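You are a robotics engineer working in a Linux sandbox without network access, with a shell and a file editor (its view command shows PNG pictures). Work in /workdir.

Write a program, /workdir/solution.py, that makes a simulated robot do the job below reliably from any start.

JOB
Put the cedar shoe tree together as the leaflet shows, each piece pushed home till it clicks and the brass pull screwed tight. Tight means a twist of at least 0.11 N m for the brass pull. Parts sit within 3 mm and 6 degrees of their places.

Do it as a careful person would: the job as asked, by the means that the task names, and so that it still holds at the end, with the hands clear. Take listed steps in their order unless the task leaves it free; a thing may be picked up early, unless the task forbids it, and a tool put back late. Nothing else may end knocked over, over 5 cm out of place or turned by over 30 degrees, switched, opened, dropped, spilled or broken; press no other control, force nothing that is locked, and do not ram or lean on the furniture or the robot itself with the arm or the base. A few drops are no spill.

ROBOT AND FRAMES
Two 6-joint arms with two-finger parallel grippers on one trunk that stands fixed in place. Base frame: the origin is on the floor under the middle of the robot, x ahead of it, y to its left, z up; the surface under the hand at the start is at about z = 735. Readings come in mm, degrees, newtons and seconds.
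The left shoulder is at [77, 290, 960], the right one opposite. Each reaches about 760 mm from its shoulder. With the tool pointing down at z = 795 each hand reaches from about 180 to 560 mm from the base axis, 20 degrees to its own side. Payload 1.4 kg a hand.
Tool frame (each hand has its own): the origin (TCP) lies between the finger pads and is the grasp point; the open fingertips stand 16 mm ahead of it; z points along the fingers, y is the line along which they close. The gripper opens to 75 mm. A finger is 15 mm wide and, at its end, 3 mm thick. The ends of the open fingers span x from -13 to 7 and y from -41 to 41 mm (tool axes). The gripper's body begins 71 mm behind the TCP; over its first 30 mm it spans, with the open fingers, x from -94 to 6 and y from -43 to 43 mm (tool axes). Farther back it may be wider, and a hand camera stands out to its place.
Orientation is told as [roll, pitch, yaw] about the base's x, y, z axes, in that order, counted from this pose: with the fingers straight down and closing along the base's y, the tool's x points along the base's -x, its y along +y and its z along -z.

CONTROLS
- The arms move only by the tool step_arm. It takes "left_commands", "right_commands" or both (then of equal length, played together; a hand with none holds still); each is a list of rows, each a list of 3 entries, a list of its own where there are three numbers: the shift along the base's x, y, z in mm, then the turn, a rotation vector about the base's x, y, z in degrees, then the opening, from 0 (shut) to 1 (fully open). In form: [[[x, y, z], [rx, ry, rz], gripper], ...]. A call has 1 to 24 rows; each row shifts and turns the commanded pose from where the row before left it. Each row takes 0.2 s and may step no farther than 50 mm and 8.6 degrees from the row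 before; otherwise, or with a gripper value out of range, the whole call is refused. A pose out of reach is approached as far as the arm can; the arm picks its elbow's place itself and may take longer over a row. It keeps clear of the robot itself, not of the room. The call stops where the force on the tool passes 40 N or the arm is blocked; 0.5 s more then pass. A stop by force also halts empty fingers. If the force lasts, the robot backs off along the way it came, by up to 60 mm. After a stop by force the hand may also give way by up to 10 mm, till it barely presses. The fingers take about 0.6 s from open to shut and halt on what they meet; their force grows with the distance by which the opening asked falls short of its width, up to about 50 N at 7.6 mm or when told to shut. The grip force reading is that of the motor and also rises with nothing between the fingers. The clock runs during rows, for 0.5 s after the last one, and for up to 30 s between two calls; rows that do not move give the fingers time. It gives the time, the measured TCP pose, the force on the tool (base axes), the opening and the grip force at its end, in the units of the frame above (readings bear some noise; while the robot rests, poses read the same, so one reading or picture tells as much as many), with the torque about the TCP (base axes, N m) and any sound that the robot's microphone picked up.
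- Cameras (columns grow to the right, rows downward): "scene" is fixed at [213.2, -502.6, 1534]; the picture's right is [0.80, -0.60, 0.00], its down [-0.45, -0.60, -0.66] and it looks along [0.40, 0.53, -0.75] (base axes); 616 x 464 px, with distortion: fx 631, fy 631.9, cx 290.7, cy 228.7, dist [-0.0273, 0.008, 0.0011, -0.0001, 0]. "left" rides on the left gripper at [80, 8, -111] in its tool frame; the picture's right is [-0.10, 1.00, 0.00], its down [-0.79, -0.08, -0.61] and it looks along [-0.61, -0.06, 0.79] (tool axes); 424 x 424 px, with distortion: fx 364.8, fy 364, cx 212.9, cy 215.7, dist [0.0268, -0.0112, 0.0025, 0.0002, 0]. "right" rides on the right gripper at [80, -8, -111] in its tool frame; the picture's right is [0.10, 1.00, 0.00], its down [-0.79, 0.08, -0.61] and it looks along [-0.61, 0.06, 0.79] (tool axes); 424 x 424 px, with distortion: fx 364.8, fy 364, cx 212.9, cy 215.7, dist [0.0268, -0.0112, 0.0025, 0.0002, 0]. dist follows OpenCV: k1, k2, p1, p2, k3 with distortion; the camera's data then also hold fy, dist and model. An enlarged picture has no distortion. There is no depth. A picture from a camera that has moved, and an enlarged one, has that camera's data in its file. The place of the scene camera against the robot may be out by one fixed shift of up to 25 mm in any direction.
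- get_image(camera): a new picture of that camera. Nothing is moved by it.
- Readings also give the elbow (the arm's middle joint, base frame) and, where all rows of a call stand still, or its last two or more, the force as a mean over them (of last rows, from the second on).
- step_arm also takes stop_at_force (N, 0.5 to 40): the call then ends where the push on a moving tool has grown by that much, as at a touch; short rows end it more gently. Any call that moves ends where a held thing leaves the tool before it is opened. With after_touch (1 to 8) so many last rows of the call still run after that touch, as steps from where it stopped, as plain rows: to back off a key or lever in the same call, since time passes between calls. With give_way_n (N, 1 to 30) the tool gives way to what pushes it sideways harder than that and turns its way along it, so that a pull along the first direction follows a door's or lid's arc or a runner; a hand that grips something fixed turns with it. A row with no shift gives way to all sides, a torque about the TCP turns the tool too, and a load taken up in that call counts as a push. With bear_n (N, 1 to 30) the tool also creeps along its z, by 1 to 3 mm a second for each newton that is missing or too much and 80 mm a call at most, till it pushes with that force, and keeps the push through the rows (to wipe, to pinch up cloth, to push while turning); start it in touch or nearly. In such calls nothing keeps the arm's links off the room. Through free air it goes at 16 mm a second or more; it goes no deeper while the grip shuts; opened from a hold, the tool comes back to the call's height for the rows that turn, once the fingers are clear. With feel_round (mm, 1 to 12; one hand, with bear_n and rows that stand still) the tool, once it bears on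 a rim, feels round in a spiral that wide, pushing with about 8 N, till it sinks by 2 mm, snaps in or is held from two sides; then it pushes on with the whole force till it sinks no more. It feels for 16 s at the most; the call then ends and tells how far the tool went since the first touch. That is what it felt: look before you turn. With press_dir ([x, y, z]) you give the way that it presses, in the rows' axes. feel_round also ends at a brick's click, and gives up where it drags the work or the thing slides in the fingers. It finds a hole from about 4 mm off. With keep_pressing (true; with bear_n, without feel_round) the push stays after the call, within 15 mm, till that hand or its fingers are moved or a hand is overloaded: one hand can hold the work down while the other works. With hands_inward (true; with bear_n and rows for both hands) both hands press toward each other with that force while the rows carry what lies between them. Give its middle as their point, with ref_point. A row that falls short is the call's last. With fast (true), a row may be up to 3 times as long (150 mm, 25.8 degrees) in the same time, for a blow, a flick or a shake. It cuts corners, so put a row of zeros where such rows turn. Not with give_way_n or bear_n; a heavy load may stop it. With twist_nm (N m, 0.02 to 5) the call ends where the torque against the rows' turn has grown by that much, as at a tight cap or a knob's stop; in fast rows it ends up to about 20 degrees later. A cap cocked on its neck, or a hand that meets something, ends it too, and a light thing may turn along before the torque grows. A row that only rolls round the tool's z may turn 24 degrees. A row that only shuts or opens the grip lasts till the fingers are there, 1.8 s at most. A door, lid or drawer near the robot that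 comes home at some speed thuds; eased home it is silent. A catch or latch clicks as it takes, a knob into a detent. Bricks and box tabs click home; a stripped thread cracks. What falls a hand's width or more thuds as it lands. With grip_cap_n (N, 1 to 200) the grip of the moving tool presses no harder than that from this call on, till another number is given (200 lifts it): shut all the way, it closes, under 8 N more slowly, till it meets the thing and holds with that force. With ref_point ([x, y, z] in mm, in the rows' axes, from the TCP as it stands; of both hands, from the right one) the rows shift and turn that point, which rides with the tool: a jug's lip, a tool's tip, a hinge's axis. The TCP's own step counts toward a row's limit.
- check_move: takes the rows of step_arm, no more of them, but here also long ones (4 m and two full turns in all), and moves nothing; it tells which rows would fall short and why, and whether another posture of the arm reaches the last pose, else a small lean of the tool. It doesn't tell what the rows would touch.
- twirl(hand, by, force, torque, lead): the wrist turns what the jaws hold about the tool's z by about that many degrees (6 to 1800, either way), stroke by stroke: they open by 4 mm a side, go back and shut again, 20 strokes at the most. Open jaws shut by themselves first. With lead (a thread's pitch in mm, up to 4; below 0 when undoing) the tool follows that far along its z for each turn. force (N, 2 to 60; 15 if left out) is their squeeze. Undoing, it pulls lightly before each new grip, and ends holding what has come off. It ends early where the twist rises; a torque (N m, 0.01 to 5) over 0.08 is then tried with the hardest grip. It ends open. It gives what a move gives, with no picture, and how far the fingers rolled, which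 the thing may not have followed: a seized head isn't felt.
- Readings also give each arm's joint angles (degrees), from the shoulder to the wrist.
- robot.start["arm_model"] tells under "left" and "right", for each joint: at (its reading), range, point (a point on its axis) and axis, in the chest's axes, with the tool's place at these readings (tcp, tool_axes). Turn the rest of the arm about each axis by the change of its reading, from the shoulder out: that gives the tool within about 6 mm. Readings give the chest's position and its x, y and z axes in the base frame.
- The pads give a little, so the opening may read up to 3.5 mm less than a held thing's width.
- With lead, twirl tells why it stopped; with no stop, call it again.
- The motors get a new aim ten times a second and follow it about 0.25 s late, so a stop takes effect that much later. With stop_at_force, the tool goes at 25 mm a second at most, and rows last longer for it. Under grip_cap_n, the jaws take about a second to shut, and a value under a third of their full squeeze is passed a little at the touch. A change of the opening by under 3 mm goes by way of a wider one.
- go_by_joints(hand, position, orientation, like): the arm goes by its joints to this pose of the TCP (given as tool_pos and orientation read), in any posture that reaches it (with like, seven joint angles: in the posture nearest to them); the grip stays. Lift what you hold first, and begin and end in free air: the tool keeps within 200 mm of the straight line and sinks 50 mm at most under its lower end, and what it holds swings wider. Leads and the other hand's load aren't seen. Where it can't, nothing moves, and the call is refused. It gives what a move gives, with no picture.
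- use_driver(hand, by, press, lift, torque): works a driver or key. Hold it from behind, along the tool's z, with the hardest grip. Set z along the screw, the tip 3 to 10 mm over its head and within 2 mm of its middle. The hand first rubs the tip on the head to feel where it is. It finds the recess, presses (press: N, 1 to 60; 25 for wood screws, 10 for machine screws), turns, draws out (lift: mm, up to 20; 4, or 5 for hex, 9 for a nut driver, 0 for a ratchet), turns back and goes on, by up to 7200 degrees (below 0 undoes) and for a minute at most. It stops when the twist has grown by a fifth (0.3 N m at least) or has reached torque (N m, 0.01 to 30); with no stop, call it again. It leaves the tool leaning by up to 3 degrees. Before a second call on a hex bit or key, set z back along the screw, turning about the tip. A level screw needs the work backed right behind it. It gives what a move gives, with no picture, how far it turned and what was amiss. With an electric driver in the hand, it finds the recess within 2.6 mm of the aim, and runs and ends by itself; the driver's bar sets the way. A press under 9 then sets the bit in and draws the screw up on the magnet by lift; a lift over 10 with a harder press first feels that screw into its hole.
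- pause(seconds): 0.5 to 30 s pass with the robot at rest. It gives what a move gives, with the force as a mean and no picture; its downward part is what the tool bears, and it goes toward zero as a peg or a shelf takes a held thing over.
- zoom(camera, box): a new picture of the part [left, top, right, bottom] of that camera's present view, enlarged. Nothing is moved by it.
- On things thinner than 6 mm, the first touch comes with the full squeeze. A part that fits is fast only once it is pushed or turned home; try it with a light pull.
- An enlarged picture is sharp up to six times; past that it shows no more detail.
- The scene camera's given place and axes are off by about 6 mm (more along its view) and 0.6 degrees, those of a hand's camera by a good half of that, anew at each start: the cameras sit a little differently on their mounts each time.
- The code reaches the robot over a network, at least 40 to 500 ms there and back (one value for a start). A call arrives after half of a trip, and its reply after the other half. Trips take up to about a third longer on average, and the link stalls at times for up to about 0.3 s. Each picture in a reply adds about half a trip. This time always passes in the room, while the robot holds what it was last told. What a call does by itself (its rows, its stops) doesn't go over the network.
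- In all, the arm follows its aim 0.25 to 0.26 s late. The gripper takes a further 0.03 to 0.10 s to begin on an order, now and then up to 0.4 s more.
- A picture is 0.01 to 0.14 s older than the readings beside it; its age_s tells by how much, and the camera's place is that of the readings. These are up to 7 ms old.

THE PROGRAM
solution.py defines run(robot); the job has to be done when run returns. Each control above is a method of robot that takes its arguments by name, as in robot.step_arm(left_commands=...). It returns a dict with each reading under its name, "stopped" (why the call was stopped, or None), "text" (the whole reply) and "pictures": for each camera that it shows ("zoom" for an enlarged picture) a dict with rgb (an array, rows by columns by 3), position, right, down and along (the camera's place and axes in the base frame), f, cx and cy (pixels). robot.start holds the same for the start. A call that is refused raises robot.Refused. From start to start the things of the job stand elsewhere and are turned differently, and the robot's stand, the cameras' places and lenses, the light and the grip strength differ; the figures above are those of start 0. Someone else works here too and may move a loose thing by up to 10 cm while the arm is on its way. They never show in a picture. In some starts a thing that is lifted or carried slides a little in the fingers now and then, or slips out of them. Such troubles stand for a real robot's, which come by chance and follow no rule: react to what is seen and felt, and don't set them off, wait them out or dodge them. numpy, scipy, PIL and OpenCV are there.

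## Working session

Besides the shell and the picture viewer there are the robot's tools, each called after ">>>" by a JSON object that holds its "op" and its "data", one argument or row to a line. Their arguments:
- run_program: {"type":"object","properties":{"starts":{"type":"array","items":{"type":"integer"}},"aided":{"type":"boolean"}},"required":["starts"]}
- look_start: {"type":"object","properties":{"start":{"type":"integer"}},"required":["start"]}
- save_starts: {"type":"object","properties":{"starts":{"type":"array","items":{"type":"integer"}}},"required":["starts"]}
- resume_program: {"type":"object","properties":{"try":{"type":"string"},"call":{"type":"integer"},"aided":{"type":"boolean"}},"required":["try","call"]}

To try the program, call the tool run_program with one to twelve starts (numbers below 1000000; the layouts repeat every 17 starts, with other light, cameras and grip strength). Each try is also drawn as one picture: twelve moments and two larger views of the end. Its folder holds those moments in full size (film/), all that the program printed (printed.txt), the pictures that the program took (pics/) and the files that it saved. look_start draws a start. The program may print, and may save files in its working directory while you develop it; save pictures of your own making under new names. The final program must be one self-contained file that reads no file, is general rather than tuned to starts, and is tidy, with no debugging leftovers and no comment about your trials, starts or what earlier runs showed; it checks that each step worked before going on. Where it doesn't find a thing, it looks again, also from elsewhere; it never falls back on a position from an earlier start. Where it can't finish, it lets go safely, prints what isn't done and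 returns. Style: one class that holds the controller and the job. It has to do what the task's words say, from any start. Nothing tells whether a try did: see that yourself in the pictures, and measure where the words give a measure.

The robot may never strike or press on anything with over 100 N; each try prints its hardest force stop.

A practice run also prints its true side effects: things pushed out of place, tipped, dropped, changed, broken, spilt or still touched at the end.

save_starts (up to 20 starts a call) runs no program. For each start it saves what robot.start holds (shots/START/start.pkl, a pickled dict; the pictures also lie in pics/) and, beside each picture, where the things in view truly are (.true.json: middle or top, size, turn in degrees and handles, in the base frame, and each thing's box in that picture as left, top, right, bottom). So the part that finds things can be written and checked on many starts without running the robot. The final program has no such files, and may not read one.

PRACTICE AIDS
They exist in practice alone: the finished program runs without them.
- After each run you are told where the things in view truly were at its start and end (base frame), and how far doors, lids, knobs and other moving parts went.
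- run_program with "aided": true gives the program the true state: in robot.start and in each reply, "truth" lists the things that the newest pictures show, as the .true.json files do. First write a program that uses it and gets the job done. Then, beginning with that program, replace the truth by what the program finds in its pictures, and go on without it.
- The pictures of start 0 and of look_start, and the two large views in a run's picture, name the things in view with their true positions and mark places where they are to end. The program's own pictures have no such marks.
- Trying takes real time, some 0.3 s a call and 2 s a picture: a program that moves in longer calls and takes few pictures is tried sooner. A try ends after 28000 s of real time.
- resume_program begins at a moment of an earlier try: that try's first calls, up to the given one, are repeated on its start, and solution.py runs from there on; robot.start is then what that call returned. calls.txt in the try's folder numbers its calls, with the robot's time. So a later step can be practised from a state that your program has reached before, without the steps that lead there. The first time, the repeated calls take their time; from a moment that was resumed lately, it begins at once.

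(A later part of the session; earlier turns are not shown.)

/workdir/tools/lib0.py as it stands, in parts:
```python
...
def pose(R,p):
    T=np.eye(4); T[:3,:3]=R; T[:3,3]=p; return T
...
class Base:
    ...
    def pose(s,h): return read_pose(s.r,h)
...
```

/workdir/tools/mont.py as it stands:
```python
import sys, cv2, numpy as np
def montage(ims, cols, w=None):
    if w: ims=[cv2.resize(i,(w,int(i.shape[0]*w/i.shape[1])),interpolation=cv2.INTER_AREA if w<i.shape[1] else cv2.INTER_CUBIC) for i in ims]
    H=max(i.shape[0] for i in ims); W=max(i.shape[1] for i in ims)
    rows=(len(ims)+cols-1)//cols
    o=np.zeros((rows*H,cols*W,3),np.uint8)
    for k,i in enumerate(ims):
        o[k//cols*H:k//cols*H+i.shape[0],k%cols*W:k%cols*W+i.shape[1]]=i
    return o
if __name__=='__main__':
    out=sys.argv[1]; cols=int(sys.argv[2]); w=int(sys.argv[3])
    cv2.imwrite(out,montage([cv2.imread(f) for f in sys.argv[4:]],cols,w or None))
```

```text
truly, at the end (base frame, mm): cedar toe block middle [322.0, -15.0, 761.0], turned 5.0 degrees; cedar side wing middle [281.0, -4.0, 759.0], turned 66.0 degrees; brass tube middle [319.0, 80.0, 771.0], turned 175.0 degrees; brass tube middle [319.0, 80.0, 749.0], turned 175.0 degrees; cedar heel block middle [322.0, 146.0, 760.0], turned 1.0 degrees; brass pull middle [321.0, 138.0, 800.0], turned 96.0 degrees; tube rest middle [416.0, 59.0, 744.0], turned -98.0 degrees; pivot pin middle [380.0, 278.0, 759.0], turned 180.0 degrees; last pin middle [380.0, 330.0, 773.0], turned 180.0 degrees; pin block middle [380.0, 330.0, 749.0], turned -90.0 degrees; knurled nut middle [455.0, 325.0, 744.0], turned 180.0 degrees; pivot pin middle [380.0, 382.0, 759.0], turned 180.0 degrees; tie bar middle [517.0, 325.0, 740.0], turned -88.0 degrees
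 -0.   0.   0.   0.1] vs truth [-10.8  -5.2   0. ] 
[366] track left brass pull: True q=[0.9] shown=0.55 n=63 [-1.3 -1.2 -0.2  0.   0.   0.3] 
[366] pull height 0.6
[367] swing 50 50 h 9.0 -> 50 twist 0.01 
[368] gap left 0 -> 23.8 force 18.0
  [369] step_arm: stopped in row 16 (left hand): the torque grew by the amount asked; the commanded pose is now the measured one stopped in row 16 (left hand): the torque grew by the amount asked; the commanded pose is now the measured one
[369] swing 50 -120 h 9.0 -> -68 twist -0.1 stopped in row 16 (left hand): the torque grew by the amount asked; the commanded pose is now the measured one
[370] gap left 35 -> 34.8 force 0.1
[371] swing -68 50 h 9.0 -> 50 twist -0.03 
[372] track left toe block: True q=[0.85, 0.85] shown=0.20 n=255 [-1.   0.6 -0.2 -0.1  0.1  1.7] vs truth [-12.1  -5.5   0. ] 
[372] track left brass pull: True q=[0.9] shown=0.46 n=53 [-3.4 -0.9 -0.2  0.   0.   0.1] 
[372] pull height 0.4
[373] swing 50 50 h 9.0 -> 50 twist -0.06 
[374] gap left 0 -> 23.2 force 50.2
[375] swing 50 47 h 9.0 -> 48 twist 0.1 
[376] swing 47 44 h 9.0 -> 45 twist 0.15 
[377] swing 44 41 h 9.0 -> 42 twist 0.18 
[378] swing 41 38 h 9.0 -> 39 twist 0.17 
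[379] swing 38 35 h 9.0 -> 37 twist 0.23 
[380] swing 35 32 h 9.0 -> 34 twist 0.24 
[381] swing 32 29 h 9.0 -> 32 twist 0.39 
[382] swing 29 26 h 9.0 -> 30 twist 0.54 
[383] gap left 40 -> 40.2 force 0.1
[384] move left to [307.  129.2 871.4] miss [ 2.8 -3.   2.3 -0.1 -0.7 -0.1]
[385] move left to [286.4 115.1 908.1] miss [ 1.7 -2.2 -0.1  0.  -0.1 -0.1]
[386] track left toe block: True q=[0.77, 0.97] shown=0.32 n=319 [ 2.5  1.3  2.8  0.  -0.1 -5.9] vs truth [-13.8  -4.9   0. ] 
[386] track left brass pull: True q=[0.96] shown=0.54 n=57 [ 8.6 -3.5  0.  -0.  -0.1 -0.5] 
[386] pull height -0.3
[387] move right to [299.4 -58.7 817.4] miss [28.  26.3 26.8  6.7 -5.2  0.6]
[388] move right to [ 298.6 -300.   940.9] miss [27.6 25.1 25.7 -3.7 -7.3  3.3]
[388] RECOVER
Traceback (most recent call last):
  File "solution.py", line 1414, in run
    try: experiment(job)
         ~~~~~~~~~~^^^^^
  File "solution.py", line 1444, in experiment
    j.run()
    ~~~~~^^
  File "solution.py", line 1319, in run
    self.recover()
    ~~~~~~~~~~~~^^
  File "solution.py", line 1428, in recover
    if s.robot.last['t'] > 620 or s.mishaps > 4: raise ValueError('dev limit')
                                                 ^^^^^^^^^^^^^^^^^^^^^^^^^^^^^
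ValueError: dev limit
[388] CHECKPOINT end t 707.0

start 10: the program ran to its end; ended at 302 s after 176 calls; force stops 0; side effects: wt tube2 is still touched; picture: runs/025_start10/film.png
truly, at the start (base frame, mm): cedar toe block middle [549.0, -149.0, 761.0], turned -168.0 degrees; cedar side wing middle [430.0, -150.0, 759.0], turned -50.0 degrees; brass tube middle [321.0, -60.0, 753.0], turned -173.0 degrees; brass tube middle [361.0, -55.0, 753.0], turned -173.0 degrees; cedar heel block middle [493.0, 116.0, 760.0], turned -10.0 degrees; brass pull middle [561.0, -300.0, 749.0], turned -40.0 degrees; pivot pin middle [430.0, 228.0, 759.0], turned 180.0 degrees; tube rest middle [341.0, -57.0, 744.0], turned -83.0 degrees; last pin middle [430.0, 280.0, 773.0], turned 180.0 degrees; pin block middle [430.0, 280.0, 749.0], turned -90.0 degrees; knurled nut middle [505.0, 275.0, 744.0], turned 180.0 degrees; height ring middle [505.0, 335.0, 741.0], turned 180.0 degrees; tie bar middle [567.0, 275.0, 740.0], turned -88.0 degrees
truly, at the end (base frame, mm): cedar toe block middle [282.0, -221.0, 761.0], turned 92.0 degrees; cedar side wing middle [240.0, -220.0, 759.0], turned -74.0 degrees; brass tube middle [319.0, -64.0, 753.0], turned -172.0 degrees; brass tube middle [249.0, -63.0, 788.0], turned -170.0 degrees; cedar heel block middle [493.0, 116.0, 760.0], turned -10.0 degrees; brass pull middle [561.0, -300.0, 749.0], turned -40.0 degrees; tube rest middle [339.0, -61.0, 744.0], turned -82.0 degrees; pivot pin middle [430.0, 228.0, 759.0], turned 180.0 degrees; last pin middle [430.0, 280.0, 773.0], turned 180.0 degrees; pin block middle [430.0, 280.0, 749.0], turned -90.0 degrees; knurled nut middle [505.0, 275.0, 744.0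], turned 180.0 degrees; pivot pin middle [430.0, 332.0, 759.0], turned 180.0 degrees
  0. ] 
[167] move left to [351.5 -28.2 797.6] miss [-0.6  0.1  0.5 -0.2  0.  -0. ]
[168] track left toe block: True q=[1.0] shown=0.26 n=71 [ 0.6  1.6  0.2  0.  -0.2  0.2] vs truth [-3.3  3.8  0. ] 
[168] track left first tube: True q=[0.9] shown=1.00 n=141 [-0.3  0.4  0.4  0.1  0.   0. ] 
[169] move left to [351.7 -30.1 792.9] miss [ 0.4  0.1  0.4 -0.1 -0.   0.3]
[172] move left to [353.3 -42.  760. ] miss [-0.3 -0.3 -0.3 -0.2 -0.   0.1]
[173] gap left 0 -> 7.8 force 43.8
[174] track left first tube held: True q=[0.94] shown=0.63 n=78 [ 0.3 -0.1  0.5  0.  -0.3  0.2] 
[174] track left toe block: True q=[1.0] shown=0.20 n=63 [ 0.1  0.2  0.7 -0.  -0.   0. ] vs truth [-3.2  3.8  0. ] 
[174] track left second tube: True q=[0.86] shown=0.87 n=117 [0.7 0.3 0.3 0.1 0.1 0.1] 
[175] move left to [243.8 -47.5 794. ] miss [-0.8 -0.3 -0.8  0.2  0.  -0.1]
[176] track left first tube held: True q=[0.99] shown=0.60 n=74 [-0.3  0.1  0.2  0.   0.1  0.1] 
[176] track left second tube: True q=[0.87] shown=1.00 n=157 [ 1.1  0.8 -0.2 -0.  -0.2  0.3] 
Trouble with the first tube: the toe block is out of reach.
[176] RECOVER
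Traceback (most recent call last):
  File "solution.py", line 1303, in attempt
    step()
    ~~~~^^
  File "solution.py", line 1142, in fit_from_behind
    self.steady()
    ~~~~~~~~~~~^^
  File "solution.py", line 1098, in steady
    grasp = self.close_in(arm, self.toe, STEADY_GRIP)
  File "solution.py", line 881, in close_in
    raise Trouble(f"the {thing.name} is out of reach")
RuntimeError: the toe block is out of reach

During handling of the above exception, another exception occurred:

Traceback (most recent call last):
  File "solution.py", line 1414, in run
    try: experiment(job)
         ~~~~~~~~~~^^^^^
  File "solution.py", line 1444, in experiment
    j.run()
    ~~~~~^^
  File "solution.py", line 1317, in run
    while steps and self.attempt(*steps[0]):
                    ~~~~~~~~~~~~^^^^^^^^^^^
  File "solution.py", line 1425, in attempt
    s.flush(); s.point(part.name.replace(' ', '_')); return super().attempt(part, step)
                                                            ~~~~~~~~~~~~~~~^^^^^^^^^^^^
  File "solution.py", line 1307, in attempt
    self.recover()
    ~~~~~~~~~~~~^^
  File "solution.py", line 1428, in recover
    if s.robot.last['t'] > 620 or s.mishaps > 4: raise ValueError('dev limit')
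                                                 ^^^^^^^^^^^^^^^^^^^^^^^^^^^^^
ValueError: dev limit
[176] CHECKPOINT end t 301.4

start 11: the program ran to its end; ended at 865 s after 403 calls; force stops 0; side effects: none; picture: runs/025_start11/film.png
truly, at the start (base frame, mm): cedar toe block middle [599.0, -199.0, 761.0], turned -168.0 degrees; cedar side wing middle [493.0, -188.0, 759.0], turned -57.0 degrees; brass tube middle [473.0, -13.0, 753.0], turned 177.0 degrees; brass tube middle [513.0, -15.0, 753.0], turned 177.0 degrees; cedar heel block middle [494.0, 106.0, 760.0], turned 33.0 degrees; brass pull middle [595.0, -86.0, 749.0], turned 34.0 degrees; pivot pin middle [480.0, 178.0, 759.0], turned 180.0 degrees; last pin middle [480.0, 230.0, 773.0], turned 180.0 degrees; tube rest middle [493.0, -14.0, 744.0], turned -93.0 degrees; pin block middle [480.0, 230.0, 749.0], turned -90.0 degrees; pivot pin middle [480.0, 282.0, 759.0], turned 180.0 degrees; knurled nut middle [555.0, 225.0, 744.0], turned 180.0 degrees; height ring middle [555.0, 285.0, 741.0], turned 180.0 degrees; tie bar middle [617.0, 225.0, 740.0], turned -88.0 degrees
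truly, at the end (base frame, mm): cedar toe block middle [306.0, -127.0, 761.0], turned 0.0 degrees; cedar side wing middle [266.0, -115.0, 759.0], turned 56.0 degrees; brass tube middle [307.0, -32.0, 749.0], turned 172.0 degrees; brass tube middle [307.0, -32.0, 771.0], turned 173.0 degrees; cedar heel block middle [312.0, 33.0, 760.0], turned 169.0 degrees; brass pull middle [311.0, 26.0, 800.0], turned 123.0 degrees; tube rest middle [476.0, -13.0, 744.0], turned -92.0 degrees; pivot pin middle [480.0, 178.0, 759.0], turned 180.0 degrees; last pin middle [480.0, 230.0, 773.0], turned 180.0 degrees; pin block middle [480.0, 230.0, 749.0], turned -90.0 degrees; knurled nut middle [555.0, 225.0, 744.0], turned 180.0 degrees; height ring middle [555.0, 285.0, 741.0], turned 180.0 degrees; tie bar middle [617.0, 225.0, 740.0], turned -88.0 degrees
ped in row 19 (left hand): the torque grew by the amount asked; the commanded pose is now the measured one
  [386] step_arm: stops so far: 1 
[386] gap left 35 -> 34.9 force 0.1
  [387] step_arm: stops so far: 1 
[387] swing -85 50 h 9.0 -> 49 twist -0.02 
[388] track left toe block: True q=[0.89] shown=0.17 n=227 [-1.5  4.8  0.5  0.1 -0.1 -1. ] vs truth [  1.2 -15.    0. ] 
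[388] track left brass pull: True q=[0.69, 0.68] shown=0.55 n=63 [ 2.5 -1.1 -0.1  0.   0.   0. ] 
[388] pull height 1.3
  [389] step_arm: stops so far: 1 
[389] swing 50 50 h 9.0 -> 49 twist 0.02 
  [390] step_arm: stops so far: 1 
[390] gap left 0 -> 23.8 force 42.1
  [391] step_arm: stops so far: 1 
[391] swing 50 47 h 9.0 -> 47 twist 0.18 
  [392] step_arm: stops so far: 1 
[392] swing 47 44 h 9.0 -> 44 twist 0.18 
  [393] step_arm: stops so far: 1 
[393] swing 44 41 h 9.0 -> 42 twist 0.16 
  [394] step_arm: stops so far: 1 
[394] swing 41 38 h 9.0 -> 39 twist 0.19 
  [395] step_arm: stops so far: 1 
[395] swing 38 35 h 9.0 -> 36 twist 0.2 
  [396] step_arm: stops so far: 1 
[396] swing 35 32 h 9.0 -> 34 twist 0.33 
  [397] step_arm: stops so far: 1 
[397] swing 32 29 h 9.0 -> 32 twist 0.36 
  [398] step_arm: stops so far: 1 
[398] gap left 40 -> 39.6 force 0.0
  [399] step_arm: stops so far: 1 
[399] move left to [310.9  13.9 864. ] miss [  6.9   5.1 -10.7   0.   -0.3  -0.7]
  [400] step_arm: stops so far: 1 
[400] move left to [294.7   7.6 887.8] miss [  7.8   5.5 -10.4   0.2  -0.2  -0.9]
[401] track left toe block: True q=[0.69, 0.87] shown=0.27 n=320 [ 1.1  0.1  3.5 -0.  -0.3 -5.8] vs truth [ -3.2 -13.3   0. ] 
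[401] track left brass pull: True q=[1.0] shown=0.52 n=60 [ 8.2 -0.7 -0.1 -0.  -0.1 -0.3] 
[401] pull height 0.9
  [402] step_arm: stops so far: 1 
[402] move right to [ 302.6 -179.6  816.7] miss [23.1 14.2 16.4  4.5 -4.6  0.1]
  [403] step_arm: stops so far: 1 
[403] move right to [ 298.6 -300.   940.9] miss [22.8 15.9 15.7 -3.8 -5.9  2.2]
[403] RECOVER
Traceback (most recent call last):
  File "solution.py", line 1414, in run
    try: experiment(job)
         ~~~~~~~~~~^^^^^
  File "solution.py", line 1444, in experiment
    j.run()
    ~~~~~^^
  File "solution.py", line 1319, in run
    self.recover()
    ~~~~~~~~~~~~^^
  File "solution.py", line 1428, in recover
    if s.robot.last['t'] > 620 or s.mishaps > 4: raise ValueError('dev limit')
                                                 ^^^^^^^^^^^^^^^^^^^^^^^^^^^^^
ValueError: dev limit
[403] CHECKPOINT end t 865.0

start 12: the program ran to its end; ended at 653 s after 376 calls; force stops 0; side effects: none; picture: runs/025_start12/film.png
truly, at the start (base frame, mm): cedar toe block middle [549.0, -149.0, 761.0], turned -168.0 degrees; cedar side wing middle [492.0, -238.0, 759.0], turned -47.0 degrees; brass tube middle [498.0, 22.0, 753.0], turned -149.0 degrees; brass tube middle [532.0, 42.0, 753.0], turned -149.0 degrees; cedar heel block middle [558.0, 143.0, 760.0], turned 27.0 degrees; brass pull middle [393.0, -201.0, 749.0], turned -79.0 degrees; pivot pin middle [430.0, 228.0, 759.0], turned 180.0 degrees; last pin middle [430.0, 280.0, 773.0], turned 180.0 degrees; pin block middle [430.0, 280.0, 749.0], turned -90.0 degrees; pivot pin middle [430.0, 332.0, 759.0], turned 180.0 degrees; tube rest middle [515.0, 32.0, 744.0], turned -59.0 degrees; height ring middle [505.0, 335.0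, 741.0], turned 180.0 degrees; tie bar middle [567.0, 275.0, 740.0], turned -88.0 degrees
truly, at the end (base frame, mm): cedar toe block middle [323.0, -135.0, 761.0], turned 178.0 degrees; cedar side wing middle [282.0, -125.0, 759.0], turned 156.0 degrees; brass tube middle [319.0, -40.0, 749.0], turned 175.0 degrees; brass tube middle [319.0, -40.0, 771.0], turned -4.0 degrees; cedar heel block middle [320.0, 25.0, 760.0], turned -8.0 degrees; brass pull middle [320.0, 18.0, 800.0], turned -25.0 degrees; tube rest middle [513.0, 31.0, 744.0], turned -59.0 degrees; pivot pin middle [430.0, 228.0, 759.0], turned 180.0 degrees; last pin middle [430.0, 280.0, 773.0], turned 180.0 degrees; pin block middle [430.0, 280.0, 749.0], turned -90.0 degrees; knurled nut middle [505.0, 275.0, 744.0], turned 180.0 degrees; pivot pin middle [430.0, 332.0, 759.0], turned 180.0 degrees; tie bar middle [567.0, 275.0, 740.0], turned -88.0 degrees; height ring middle [505.0, 335.0, 741.0], turned 180.0 degrees
35 -> 34.9 force 0.0
[356] swing -120 50 h 9.0 -> 50 twist -0.03 
[357] track left toe block: True q=[0.86] shown=0.20 n=245 [-0.4  0.7  0.4  0.  -0.1 -0.5] vs truth [-9.4 -1.8  0. ] 
[357] track left brass pull: True q=[0.88] shown=0.54 n=62 [-0.1 -0.9 -0.1  0.   0.   0.2] 
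[357] pull height 0.8
[358] swing 50 50 h 9.0 -> 50 twist 0.09 
[359] gap left 0 -> 23.8 force 16.4
  [360] step_arm: stopped in row 18 (left hand): the torque grew by the amount asked; the commanded pose is now the measured one stopped in row 18 (left hand): the torque grew by the amount asked; the commanded pose is now the measured one
[360] swing 50 -120 h 9.0 -> -81 twist -0.05 stopped in row 18 (left hand): the torque grew by the amount asked; the commanded pose is now the measured one
[361] gap left 35 -> 34.6 force 0.1
[362] swing -80 50 h 9.0 -> 50 twist -0.02 
[363] track left toe block: True q=[0.86] shown=0.20 n=249 [-0.7  2.9  0.1  0.  -0.   0.5] vs truth [-12.4  -2.6   0. ] 
[363] track left brass pull: True q=[0.89] shown=0.54 n=62 [-0.8 -1.4 -0.1  0.  -0.  -0. ] 
[363] pull height 0.2
[364] swing 50 50 h 9.0 -> 50 twist -0.02 
[365] gap left 0 -> 23.4 force 42.2
[366] swing 50 47 h 9.0 -> 48 twist 0.14 
[367] swing 47 44 h 9.0 -> 46 twist 0.19 
[368] swing 44 41 h 9.0 -> 43 twist 0.15 
[369] swing 41 38 h 9.0 -> 40 twist 0.26 
[370] swing 38 35 h 9.0 -> 38 twist 0.39 
[371] gap left 40 -> 40.3 force 0.1
[372] move left to [299.   12.5 871.3] miss [ 3.  -2.7  1.6 -0.5 -0.7  0.2]
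[373] move left to [281.2  -4.6 907.7] miss [ 0.8 -2.4  1.5 -0.1 -0.2 -0.1]
[374] track left toe block: True q=[0.91] shown=0.31 n=321 [ 3.5 -0.8  3.4  0.1 -0.3 -4.3] vs truth [-12.7  -0.7   0. ] 
[374] track left brass pull: True q=[0.91] shown=0.53 n=58 [ 5.2 -1.9 -0.  -0.  -0.  -0.4] 
[374] pull height 0.1
[375] move right to [ 307.8 -176.5  815.6] miss [20.9 13.3 14.8  4.4 -4.3  0.1]
[376] move right to [ 298.6 -300.   940.9] miss [20.4 13.1 15.2 -3.7 -4.1  2.4]
[376] RECOVER
Traceback (most recent call last):
  File "solution.py", line 1414, in run
    try: experiment(job)
         ~~~~~~~~~~^^^^^
  File "solution.py", line 1444, in experiment
    j.run()
    ~~~~~^^
  File "solution.py", line 1319, in run
    self.recover()
    ~~~~~~~~~~~~^^
  File "solution.py", line 1428, in recover
    if s.robot.last['t'] > 620 or s.mishaps > 4: raise ValueError('dev limit')
                                                 ^^^^^^^^^^^^^^^^^^^^^^^^^^^^^
ValueError: dev limit
[376] CHECKPOINT end t 653.1
```

```bash
cd /workdir; for s in 0 1 3 4 5 6 7 8 9 10 11 12; do echo "== $s: $(ls -l --time-style=full-iso runs/025_start$s/log.pkl | awk '{print substr($7,1,8)}')"; grep -E "^Trouble|CHECKPOINT|PUT|heard|stopped in" runs/025_start$s/printed.txt | grep -v "torque grew" | sed -E 's/CHECKPOINT //; s/step_arm: //; s/; the commanded pose.*//; s/\| stops so far.*//; s/ +/ /g' | cut -c1-110 | tr '\n' ';'; echo; done
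```

```text
== 0: 17:51:10
[5] side_wing t 8.8;Trouble with the side wing: the side wing does not click.; [64] heard: snap ;[68] first_tube t 113.0;[77] PUT toe block [304. -80. 735.] -90; [119] heard: snap ;[126] second_tube t 211.1;Trouble with the second tube: the second tube does not go home.;[188] PUT second tube [441. 28.1 753. ] -122; [264] heard: snap ;[271] heel_block t 428.0; [307] heard: snap ;[314] brass_pull t 498.4;[323] PUT brass pull [352. 140. 735.] 20;[464] end t 827.9;
== 1: 17:47:41
[5] side_wing t 9.2;Trouble with the side wing: the side wing does not click.; [63] heard: snap ;[67] first_tube t 109.4;[77] PUT toe block [264. -80. 735.] -82; [120] heard: snap ;[127] second_tube t 206.7; [174] heard: snap ;[181] heel_block t 285.4; [213] heard: snap ;[220] brass_pull t 347.4;[230] PUT brass pull [400. 100. 735.] 20;[379] end t 694.5;
== 3: 17:51:21
[5] side_wing t 8.8;[16] PUT toe block [ 304. -120. 735.] -90; [66] heard: snap ;[70] first_tube t 103.7; [102] heard: snap ;[109] second_tube t 167.6;Trouble with the second tube: the second tube does not go home.;[173] PUT second tube [378. 109.5 753. ] -65;Trouble with the second tube: the second tube does not go home.;[249] PUT second tube [379. 109.1 753. ] -65;Trouble with the second tube: the second tube does not go home.;[325] PUT second tube [379.7 107.5 753. ] -65;Trouble with the second tube: the second tube does not go home.;[402] PUT second tube [381.8 106.2 753. ] -64; [460] heard: snap ;[467] heel_block t 678.6; [501] heard: snap ;[508] brass_pull t 741.9;[517] PUT brass pull [400. -20. 735.] 20;Trouble with the brass pull: the brass pull does not go onto its stud.;[576] end t 835.5;
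== 4: 17:49:11
[4] side_wing t 6.2;Trouble with the side wing: the side wing does not face its pins.;Trouble with the side wing: the side wing does not click.; [94] heard: snap ;[99] first_tube t 148.4;[109] PUT toe block [304. -80. 735.] -90; [156] heard: snap ;[163] second_tube t 249.4; [197] heard: snap ;[204] heel_block t 311.8; [238] heard: snap ;[245] brass_pull t 373.5;[256] PUT brass pull [400. 0. 735.] 20;Trouble with the brass pull: the brass pull does not go onto its stud.;[320] PUT brass pull [400.4 -3.5 735. ] -30;[463] end t 774.1;
== 5: 17:38:52
[5] side_wing t 8.8; [49] heard: snap ;[53] first_tube t 81.0;[63] PUT toe block [ 304. -100. 735.] -74; [109] heard: snap ;[116] second_tube t 185.5; [154] heard: snap ;[161] heel_block t 255.9;Trouble with the heel block: the toe block is not to be found.;[189] PUT heel block [517.8 93.3 735. ] -92;Trouble with the heel block: the toe block is not to be found.;Trouble with the heel block: the toe block is not to be found.;Trouble with the heel block: the toe block is not to be found.;Trouble with the heel block: the toe block is not to be found.;[302] end t 488.4;
== 6: 17:42:03
[4] side_wing t 5.6; [40] heard: snap ;[44] first_tube t 66.2;[54] PUT toe block [ 304. -120. 735.] -90; [122] stops so far: 1 | stopped in row 4 (left hand): the arm was blocked;Trouble with the first tube: stopped in row 4 (left hand): the arm was blocked;[127] PUT first tube [396.7 122.6 753. ] -127;Trouble with the first tube: the first tube could not be kept in sight.;Trouble with the first tube: the first tube could not be kept in sight.;[398] end t 645.0;
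== 7: 17:28:42
[10] side_wing t 17.8;[20] PUT toe block [ 296. -100. 735.] -90;Trouble with the side wing: the toe block is not where it should be.;[50] PUT side wing [ 474.9 -142.4 735. ] -54; [58] right hand out of reach, approached as far as the arm can: row 2 (row 2: joint 6 at its end (1 is at the; [78] heard: thud ;Trouble with the side wing: stopped in row 3 (right hand): the force on the tool passed its limit at 40 N (the;[79] PUT side wing [ 473.1 -142.4 735. ] -54;Trouble with the side wing: the toe block is not to be found.;Trouble with the side wing: the toe block is not to be found.;Trouble with the side wing: the toe block is not to be found.;[166] end t 242.1;
== 8: 17:29:06
[8] side_wing t 16.5;[18] PUT toe block [304. -80. 735.] -90;Trouble with the side wing: the side wing does not go onto its pins.;Trouble with the side wing: the side wing could not be gripped.;Trouble with the side wing: the side wing is not where it should be.;Trouble with the side wing: the side wing is not to be found.;Trouble with the side wing: the side wing is not to be found.;[142] end t 247.6;
== 9: 17:48:02
[5] side_wing t 9.4;Trouble with the side wing: the side wing is not where it should be.;[22] PUT side wing [ 460. -135.6 735. ] -96; [79] heard: snap ;[83] first_tube t 129.4;[93] PUT toe block [296. 40. 735.] -90; [152] heard: snap ;[159] second_tube t 255.3; [193] heard: snap ;[200] heel_block t 320.7; [234] heard: snap ;[241] brass_pull t 386.1;[388] end t 707.0;
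== 10: 17:29:48
[5] side_wing t 9.1;Trouble with the side wing: the side wing does not click.; [65] heard: snap ;[69] first_tube t 120.1;[79] PUT toe block [ 256. -160. 735.] -82;Trouble with the first tube: the toe block is out of reach.;[101] PUT first tube [355.1 -52.8 753. ] -83;Trouble with the first tube: the toe block is out of reach.;[125] PUT first tube [355.5 -53.1 753. ] -83;Trouble with the first tube: the toe block is out of reach.;[151] PUT first tube [354.8 -54.9 753. ] -83;Trouble with the first tube: the toe block is out of reach.;[176] end t 301.4;
== 11: 17:51:47
[5] side_wing t 10.1;[16] PUT toe block [304. -80. 735.] -90; [63] heard: snap ;[67] first_tube t 126.8; [103] heard: snap ;[110] second_tube t 214.8; [121] stops so far: 1 | stopped in row 16 (left hand): the arm was blocked;Trouble with the second tube: stopped in row 16 (left hand): the arm was blocked;[122] PUT second tube [531. -27.4 753. ] -95; [192] heard: snap ;[199] heel_block t 391.4; [242] heard: snap ;[249] brass_pull t 483.7;[259] PUT brass pull [400. 0. 735.] 20;[403] end t 865.0;
== 12: 17:47:09
[10] side_wing t 16.6; [56] heard: snap ;[60] first_tube t 88.1;[70] PUT toe block [304. -80. 735.] -90; [124] heard: snap ;[131] second_tube t 197.9; [180] heard: snap ;[187] heel_block t 278.7; [220] heard: snap ;[227] brass_pull t 341.4;[236] PUT brass pull [400. -20. 735.] 20;[376] end t 653.1;
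```

```bash
cd /workdir; cat > tools/lg.sh <<'E'
#!/bin/sh
# lg.sh run first last [pattern to drop]
f=/workdir/runs/$1/log.txt; [ -f $f ] || f=/workdir/runs/$1/printed.txt
awk -v a=$2 -v b=$3 '{ if (match($0,/^ *\[[0-9]+\]/)) { s=substr($0,RSTART,RLENGTH); gsub(/[^0-9]/,"",s); n=s+0 } if (n>=a && n<=b) print }' $f | grep -v "step_arm: stops so far: [0-9]* *$" | grep -Ev "${4:-^$}" | sed -E 's/ +/ /g; s/\[ /[/g; s/ \]/]/g; s/; the commanded pose.*//' | cut -c1-${W:-150}
E
chmod +x tools/lg.sh; tools/lg.sh 025_start0 24 68 "tube|heel|pull"; echo; tools/lg.sh 025_start10 30 50 "tube|heel|pull"
```

```text
[24] track right side wing held: True q=[0.89] shown=0.80 n=153 [-0.1 -0. 0. 0. 0. 0.] vs truth [13.4 3. -0.2] 
[24] track right toe block: True q=[0.85, 0.85] shown=0.36 n=82 [-0. 0.3 0.4 0.1 0. 0.] vs truth [12.3 4. 0.] 
[28] move right to [502.4 -79.8 756.] miss [-0.5 -1.4 -1.1 -0.1 -0.1 -0.1]
[29] move right to [502.4 -79.8 753.5] miss [-0.1 1.4 1.5 0. 0.1 0.1]
[30] gap right 30.1 -> 30.1 force 0.0
[31] move right to [502.3 -78.1 809.7] miss [0.8 0. -0.5 0.1 -0.1 0.1]
[32] track right toe block: True q=[0.96] shown=0.56 n=144 [-0.3 0.3 -0.4 0.1 -0. 0.1] vs truth [12.5 4. 0.] 
[32] track right side wing: True q=[0.98] shown=0.72 n=156 [0.7 1.1 0. 0. -0. 0.5] vs truth [12.6 4.8 0.] 
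[32] wing misfit [-0.7 -15.7 0. 0. 0. 0.4]
[34] move right to [481.9 -84.3 755.] miss [-0.5 -0.2 0.5 0.1 0.2 -0.3]
[35] move right to [496.9 -84.3 755.] miss [1. -1. 1.1 -0. 0. -0.3]
[36] track right toe block: True q=[1.0] shown=0.21 n=47 [0.8 0.2 -0.7 -0.1 -0.1 -0.4] vs truth [12.1 3.9 0.] 
[36] track right side wing: True q=[0.98] shown=0.43 n=82 [0.7 -0.2 -0.1 0. 0. -0.2] vs truth [12. 4.1 0.] 
[36] wing misfit [-0.2 -5.3 0. 0. 0. 0.6]
[37] move right to [503. -84.6 755.] miss [0. -0.8 1.7 -0.2 0.1 0.1]
[38] track right toe block: True q=[1.0] shown=0.17 n=37 [0.6 0.7 0.6 0.1 0. 0.1] vs truth [11.3 2.9 0.] 
[38] track right side wing: True q=[0.92] shown=0.30 n=57 [1. -0.8 -0.1 -0. -0. -0.8] vs truth [11.2 3.2 0.] 
[38] wing misfit [0. -1.2 0. 0. 0. -0.1]
[39] move right to [495.1 -84.9 810.] miss [1.4 -1.2 -1.5 -0.1 0.1 0.2]
[39] wing misfit [0. -1.2 0. 0. 0. -0.1]
[40] move right to [544. -104.2 836.8] miss [2.4 0.2 4.1 0.2 -0.6 0.1]
[41] track right toe block: True q=[0.77, 0.78] shown=0.66 n=170 [0.7 3.4 -0.6 0.3 0. -0.1] vs truth [13.2 3.5 0.] 
[41] track right side wing: True q=[0.93] shown=0.47 n=100 [-0. -0.4 -0.1 -0. -0. 0.1] vs truth [12.5 3.5 0.] 
[42] move right to [546.4 -67.1 812.4] miss [5.1 1.9 7.4 0.7 -1.3 0.]
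[43] track right toe block: True q=[0.85, 0.85] shown=0.35 n=95 [-2.4 2. 2.2 0.4 0.3 0.1] vs truth [15.1 5.4 0.] 
[43] track right side wing: True q=[0.98] shown=0.34 n=77 [-0.5 0.3 -0.4 0. 0. -0.] vs truth [14.4 5.5 0.] 
[44] move right to [549.1 -63.6 807.7] miss [-4.9 -2.4 -8. -0.5 1.3 0.1]
[47] move right to [549.1 -44.8 756.] miss [0.9 1.2 2.2 0.3 -0.4 0.2]
[48] gap right 0 -> 65.9 force 10.2
[49] gap right 0 -> 65.2 force 27.9
[50] gap right 0 -> 64.8 force 50.0
[51] gap right 75.0 -> 75.1 force 0.0
[52] move right to [553.1 -62.2 821.5] miss [3.3 0.7 6.7 0.4 -1.2 -0.4]
[53] move right to [555.2 -97.4 851.8] miss [-3.5 -0.8 -5.9 -0.6 1.5 -0.1]
[54] track right toe block: True q=[0.99] shown=0.35 n=92 [6.6 0.3 -1.6 -0.3 -0.2 -2.7] vs truth [18. 10.1 0.] 
[54] track right side wing: True q=[0.87] shown=0.41 n=91 [1.8 -0.2 -0.2 -0. -0. -2.7] vs truth [16.7 9.8 0.] 
Trouble with the side wing: the side wing does not click.
[54] RECOVER
[55] move right to [298.6 -300. 940.9] miss [2.7 0.9 2.2 0.1 -0.6 0.3]
[55] wing misfit [-0.1 -1.9 0. 0. 0. -0.5]
[56] move right to [546.1 -105. 836.8] miss [2.8 0.7 5. 0.1 -0.6 0.2]
[57] track right toe block: True q=[1.0] shown=0.38 n=96 [-1.2 -3.8 -0.9 -0.4 -0.1 0.3] vs truth [17.4 7.6 0.] 
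[57] track right side wing: True q=[0.89] shown=0.47 n=101 [-0.3 0.1 -0.2 0.1 -0. 0.1] vs truth [16.2 6.7 0.] 
[58] move right to [547.6 -70.4 812.4] miss [-3.5 -1.1 -5.1 -0.1 0.7 0.2]
[59] track right toe block: True q=[0.79, 0.79] shown=0.49 n=129 [0.4 3. 2. 0.4 0.2 -0.2] vs truth [17.4 7.2 0.] 
[59] track right side wing: True q=[0.95] shown=0.39 n=86 [-0.2 0.2 -0.2 0. 0. -0.] vs truth [16.4 6.7 0.] 
[60] move right to [548. -67.9 807.7] miss [-0.2 0.9 1. 0.1 0.1 0.1]
[63] move right to [548.9 -49.1 756.] miss [0.2 0.3 -0.9 0. 0.1 -0.1]
 [64] step_arm: heard: snap 
[64] gap right 0 -> 69.8 force 15.3
[65] gap right 75.0 -> 74.9 force 0.0
[66] move right to [548.2 -69.5 812.] miss [1. -1.4 -0.3 -0.4 0.2 -0.4]
[67] move right to [547.1 -106.1 836.3] miss [-4.4 -2.7 -9.7 -0.5 0.9 -0.1]
[68] track right toe block: True q=[1.0] shown=0.42 n=104 [2.3 -2.5 -1.6 -0.4 -0.2 -0.6] vs truth [19.3 7.7 0.] 
[68] track right side wing: True q=[0.78, 0.78] shown=0.50 n=103 [1.1 0.8 0. 0. -0. -1.1] vs truth [18.2 8.9 0.] 
[68] wing misfit [0.1 -0.3 0. 0. 0. -0.8]
[68] PICK right toe block

[30] move right to [487.1 -130.8 810.7] miss [1. -0.2 -0.2 0.1 -0.2 0.1]
[31] track right toe block: True q=[0.94] shown=0.56 n=145 [-0.3 0.3 -0.2 0.1 0. 0.1] vs truth [-3.4 4.8 0.] 
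[31] track right side wing: True q=[0.98] shown=0.71 n=154 [-0.7 -0.4 0. 0. 0. 0.3] vs truth [-2.9 4.6 0.] 
[31] wing misfit [0.6 -16.5 0. 0. 0. 0.2]
[33] move right to [466.7 -134. 755.] miss [-0.7 0.5 0.5 0.1 0.1 0.1]
[34] move right to [481.7 -134. 755.] miss [1.4 -0.5 1.4 0. -0.1 -0.1]
[35] track right toe block: True q=[1.0] shown=0.18 n=41 [0.6 -0.4 -0.6 -0.1 -0. -0.1] vs truth [-3.3 4.2 0.] 
[35] track right side wing: True q=[0.97] shown=0.38 n=74 [-0.8 -2.3 -0.2 0.1 0. 1.5] vs truth [-3.1 3.4 0.] 
[35] wing misfit [0. -6.4 0. 0. 0. 1.8]
[36] move right to [487.6 -134.3 755.] miss [-0.2 -0.7 1.2 -0.1 0.1 0.]
[37] track right toe block: True q=[1.0] shown=0.15 n=34 [-0.3 0.5 0.3 0. 0. 0.4] vs truth [-2.8 4.4 0.] 
[37] track right side wing: True q=[0.94] shown=0.31 n=60 [1.3 -0.1 -0.1 -0. -0. -1.8] vs truth [-3.4 4.1 0.] 
[37] wing misfit [1.4 -1.2 0. 0. 0. -0.4]
[38] move right to [479.3 -134.2 810.] miss [1.6 -1.3 0.2 0. -0.1 0.1]
[38] wing misfit [1.4 -1.2 0. 0. 0. -0.4]
[39] move right to [528.4 -153. 836.8] miss [0. 0.3 1.1 0.2 -0.3 -0.2]
[40] track right toe block: True q=[0.98] shown=0.39 n=101 [1.4 -0.5 -0.1 -0.1 -0. -0.] vs truth [-2.9 3.7 0.] 
[40] track right side wing: True q=[0.86] shown=0.46 n=99 [-0.6 -0.6 -0.2 -0. 0. 0.2] vs truth [-3.5 4.1 0.] 
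[41] move right to [528.4 -118.7 812.4] miss [1.1 -0.5 2.8 -0. -0.2 0.2]
[42] track right toe block: True q=[0.99] shown=0.31 n=82 [-1. -0.7 0.4 -0. -0. 0.1] vs truth [-2.4 3.4 0.] 
[42] track right side wing: True q=[0.81] shown=0.36 n=81 [-0.2 -0.1 -0.1 0. 0. 0.1] vs truth [-3.5 4.1 0.] 
[43] move right to [528.1 -116.9 807.7] miss [-1.3 -0.5 -0.9 0.1 0.1 -0.]
[46] move right to [528. -98.1 756.] miss [2.7 1.3 3.3 0.3 -0.3 0.1]
[47] gap right 0 -> 67.3 force 8.6
[48] gap right 0 -> 66.7 force 27.3
[49] gap right 0 -> 66.3 force 43.0
[50] gap right 75.0 -> 75.0 force 0.1
```

```bash
cd /workdir; python3 tools/mont.py scratch/a.png 4 424 runs/025_start0/o{043,054,059,068}.jpg runs/025_start10/o{042,053}.jpg runs/025_start1/o04[0-9].jpg runs/025_start1/o05[0-4].jpg; for s in 0 1 3 4 5 6 9 10 11 12; do echo "== $s"; grep -B3 -A1 -E "gap right 0 -> 6[0-9]" runs/025_start$s/printed.txt | grep -E "gap right 0|snap|move" | head -9 | sed -E 's/ +/ /g' | cut -c1-100; done
```

```text
== 0
[44] move right to [549.1 -63.6 807.7] miss [-4.9 -2.4 -8. -0.5 1.3 0.1]
[47] move right to [549.1 -44.8 756. ] miss [ 0.9 1.2 2.2 0.3 -0.4 0.2]
[48] gap right 0 -> 65.9 force 10.2
[49] gap right 0 -> 65.2 force 27.9
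[50] gap right 0 -> 64.8 force 50.0
[60] move right to [548. -67.9 807.7] miss [-0.2 0.9 1. 0.1 0.1 0.1]
[63] move right to [548.9 -49.1 756. ] miss [ 0.2 0.3 -0.9 0. 0.1 -0.1]
 [64] step_arm: heard: snap 
[64] gap right 0 -> 69.8 force 15.3
== 1
[41] move right to [ 537. -112. 807.7] miss [-0. 0.9 0.3 0.1 0.1 0.1]
[44] move right to [536.3 -93.2 756. ] miss [-0.5 1.1 -0.1 -0. 0.3 0.2]
[45] gap right 0 -> 67.8 force 10.4
[46] gap right 0 -> 67.4 force 27.0
[47] gap right 0 -> 66.9 force 44.8
[57] move right to [ 535.8 -113.3 807.7] miss [ 1.1 -0.2 -1.9 0.2 -0.1 -0.3]
[60] move right to [535.1 -94.5 756. ] miss [ 1.8 0.6 1.8 0.2 -0.4 0.1]
[61] gap right 0 -> 68.2 force 11.1
[62] gap right 0 -> 67.5 force 27.4
== 3
[62] move right to [ 295.5 -152.4 807.7] miss [-1.7 0.7 -0.5 -0.1 0.4 0.2]
[63] move right to [ 295.3 -133.6 756. ] miss [-0. 0.3 0.6 0. 0.1 0. ]
[64] gap right 0 -> 68.4 force 14.2
[65] gap right 0 -> 67.9 force 30.5
 [66] step_arm: heard: snap 
[66] gap right 0 -> 67.3 force 51.6
== 4
[72] move right to [533.8 -63. 807.7] miss [ 2.6 1.3 4.1 0.3 -0.6 -0.1]
[75] move right to [534.1 -44.2 756. ] miss [-0.4 0. 2.4 -0.1 -0. -0.3]
[76] gap right 0 -> 66.9 force 12.6
[77] gap right 0 -> 66.5 force 31.6
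[78] gap right 0 -> 66.1 force 52.5
[88] move right to [534.4 -64.6 807.7] miss [-0.2 -1.5 -1.7 -0.1 0.3 -0.1]
[91] move right to [534.7 -45.7 756. ] miss [-1.1 0.7 -1.7 -0.1 0.1 -0. ]
[92] gap right 0 -> 68.4 force 10.3
[93] gap right 0 -> 67.6 force 25.7
== 5
[43] move right to [ 535.6 -118.5 807.7] miss [ 0.3 -0.2 -0.3 -0. 0.4 -0. ]
[46] move right to [535.6 -99.6 756. ] miss [ 0.5 -0.1 -0.5 0.1 -0.2 -0.2]
[47] gap right 0 -> 68.6 force 12.6
[48] gap right 0 -> 68.1 force 30.0
 [49] step_arm: heard: snap 
[49] gap right 0 -> 67.6 force 51.1
[58] move right to [ 534.9 -119.6 807.7] miss [ 0.6 0.6 -2. -0. -0.1 -0.1]
[61] move right to [ 534.5 -100.8 756. ] miss [ 0.2 1.4 0.4 0.1 -0.2 0.2]
[62] gap right 0 -> 68.4 force 36.7
== 6
[36] move right to [494.2 -14.8 807.7] miss [-0.1 0.4 0.2 -0. 0. -0.1]
[37] move right to [494.6 4. 756. ] miss [ 0.7 -0.2 -0.2 0.1 0.4 0. ]
[38] gap right 0 -> 68.3 force 13.7
[39] gap right 0 -> 68.2 force 27.4
 [40] step_arm: heard: snap 
[40] gap right 0 -> 67.7 force 43.9
[49] move right to [492.2 -15.9 807.7] miss [ 0.5 1.7 -0.4 0.2 -0.2 0. ]
[52] move right to [492.2 2.9 756. ] miss [-0.6 -2.2 -1.2 0.1 0.3 -0.1]
[53] gap right 0 -> 69.7 force 38.6
== 9
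[73] move right to [476.7 -76.4 807.7] miss [-1. 2. -0.4 0.2 -0. 0.1]
[76] move right to [477. -57.6 756. ] miss [-2.7 -0.6 -1.2 -0.3 0.4 0.2]
[77] gap right 0 -> 68.9 force 13.3
[78] gap right 0 -> 68.6 force 27.1
 [79] step_arm: heard: snap 
[79] gap right 0 -> 68.0 force 50.1
[88] move right to [473.6 -75.8 807.7] miss [ 0.2 0.2 0.3 0.1 -0. 0.2]
[91] move right to [473.4 -57. 756. ] miss [ 0.4 -1.6 -1.7 0.1 -0. -0.2]
[92] gap right 0 -> 69.4 force 38.8
== 10
[43] move right to [ 528.1 -116.9 807.7] miss [-1.3 -0.5 -0.9 0.1 0.1 -0. ]
[46] move right to [528. -98.1 756. ] miss [ 2.7 1.3 3.3 0.3 -0.3 0.1]
[47] gap right 0 -> 67.3 force 8.6
[48] gap right 0 -> 66.7 force 27.3
[49] gap right 0 -> 66.3 force 43.0
[59] move right to [ 529.4 -117.9 807.7] miss [-0.8 0.5 1.5 0.1 -0. 0.2]
[62] move right to [529.5 -99.1 756. ] miss [-1.3 -0.9 -0.9 -0. 0.2 -0.1]
[63] gap right 0 -> 69.3 force 14.7
[64] gap right 0 -> 69.2 force 26.1
== 11
[59] move right to [ 298.8 -111.7 807.7] miss [-1.8 -0. -0.1 0.1 0.2 0.1]
[62] move right to [298.7 -92.9 756. ] miss [ 0.1 0.8 0.4 0. -0.1 0.3]
 [63] step_arm: heard: snap 
[63] gap right 0 -> 68.4 force 11.4
== 12
[50] move right to [ 537.5 -114.7 807.7] miss [-2.4 0.2 -4.4 -0. 0.4 -0. ]
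[53] move right to [537.3 -95.9 756. ] miss [-0.4 0.3 -0.7 0.1 -0.1 -0. ]
[54] gap right 0 -> 68.8 force 12.9
[55] gap right 0 -> 68.0 force 31.2
 [56] step_arm: heard: snap 
[56] gap right 0 -> 65.9 force 54.2
[65] move right to [ 535.7 -118.7 807.7] miss [-0.4 -0.3 -1.4 0.3 0.2 0.2]
[68] move right to [537.1 -99.9 756. ] miss [ 2.2 0.3 3.5 0. -0.2 0.1]
[69] gap right 0 -> 68.4 force 32.6
```

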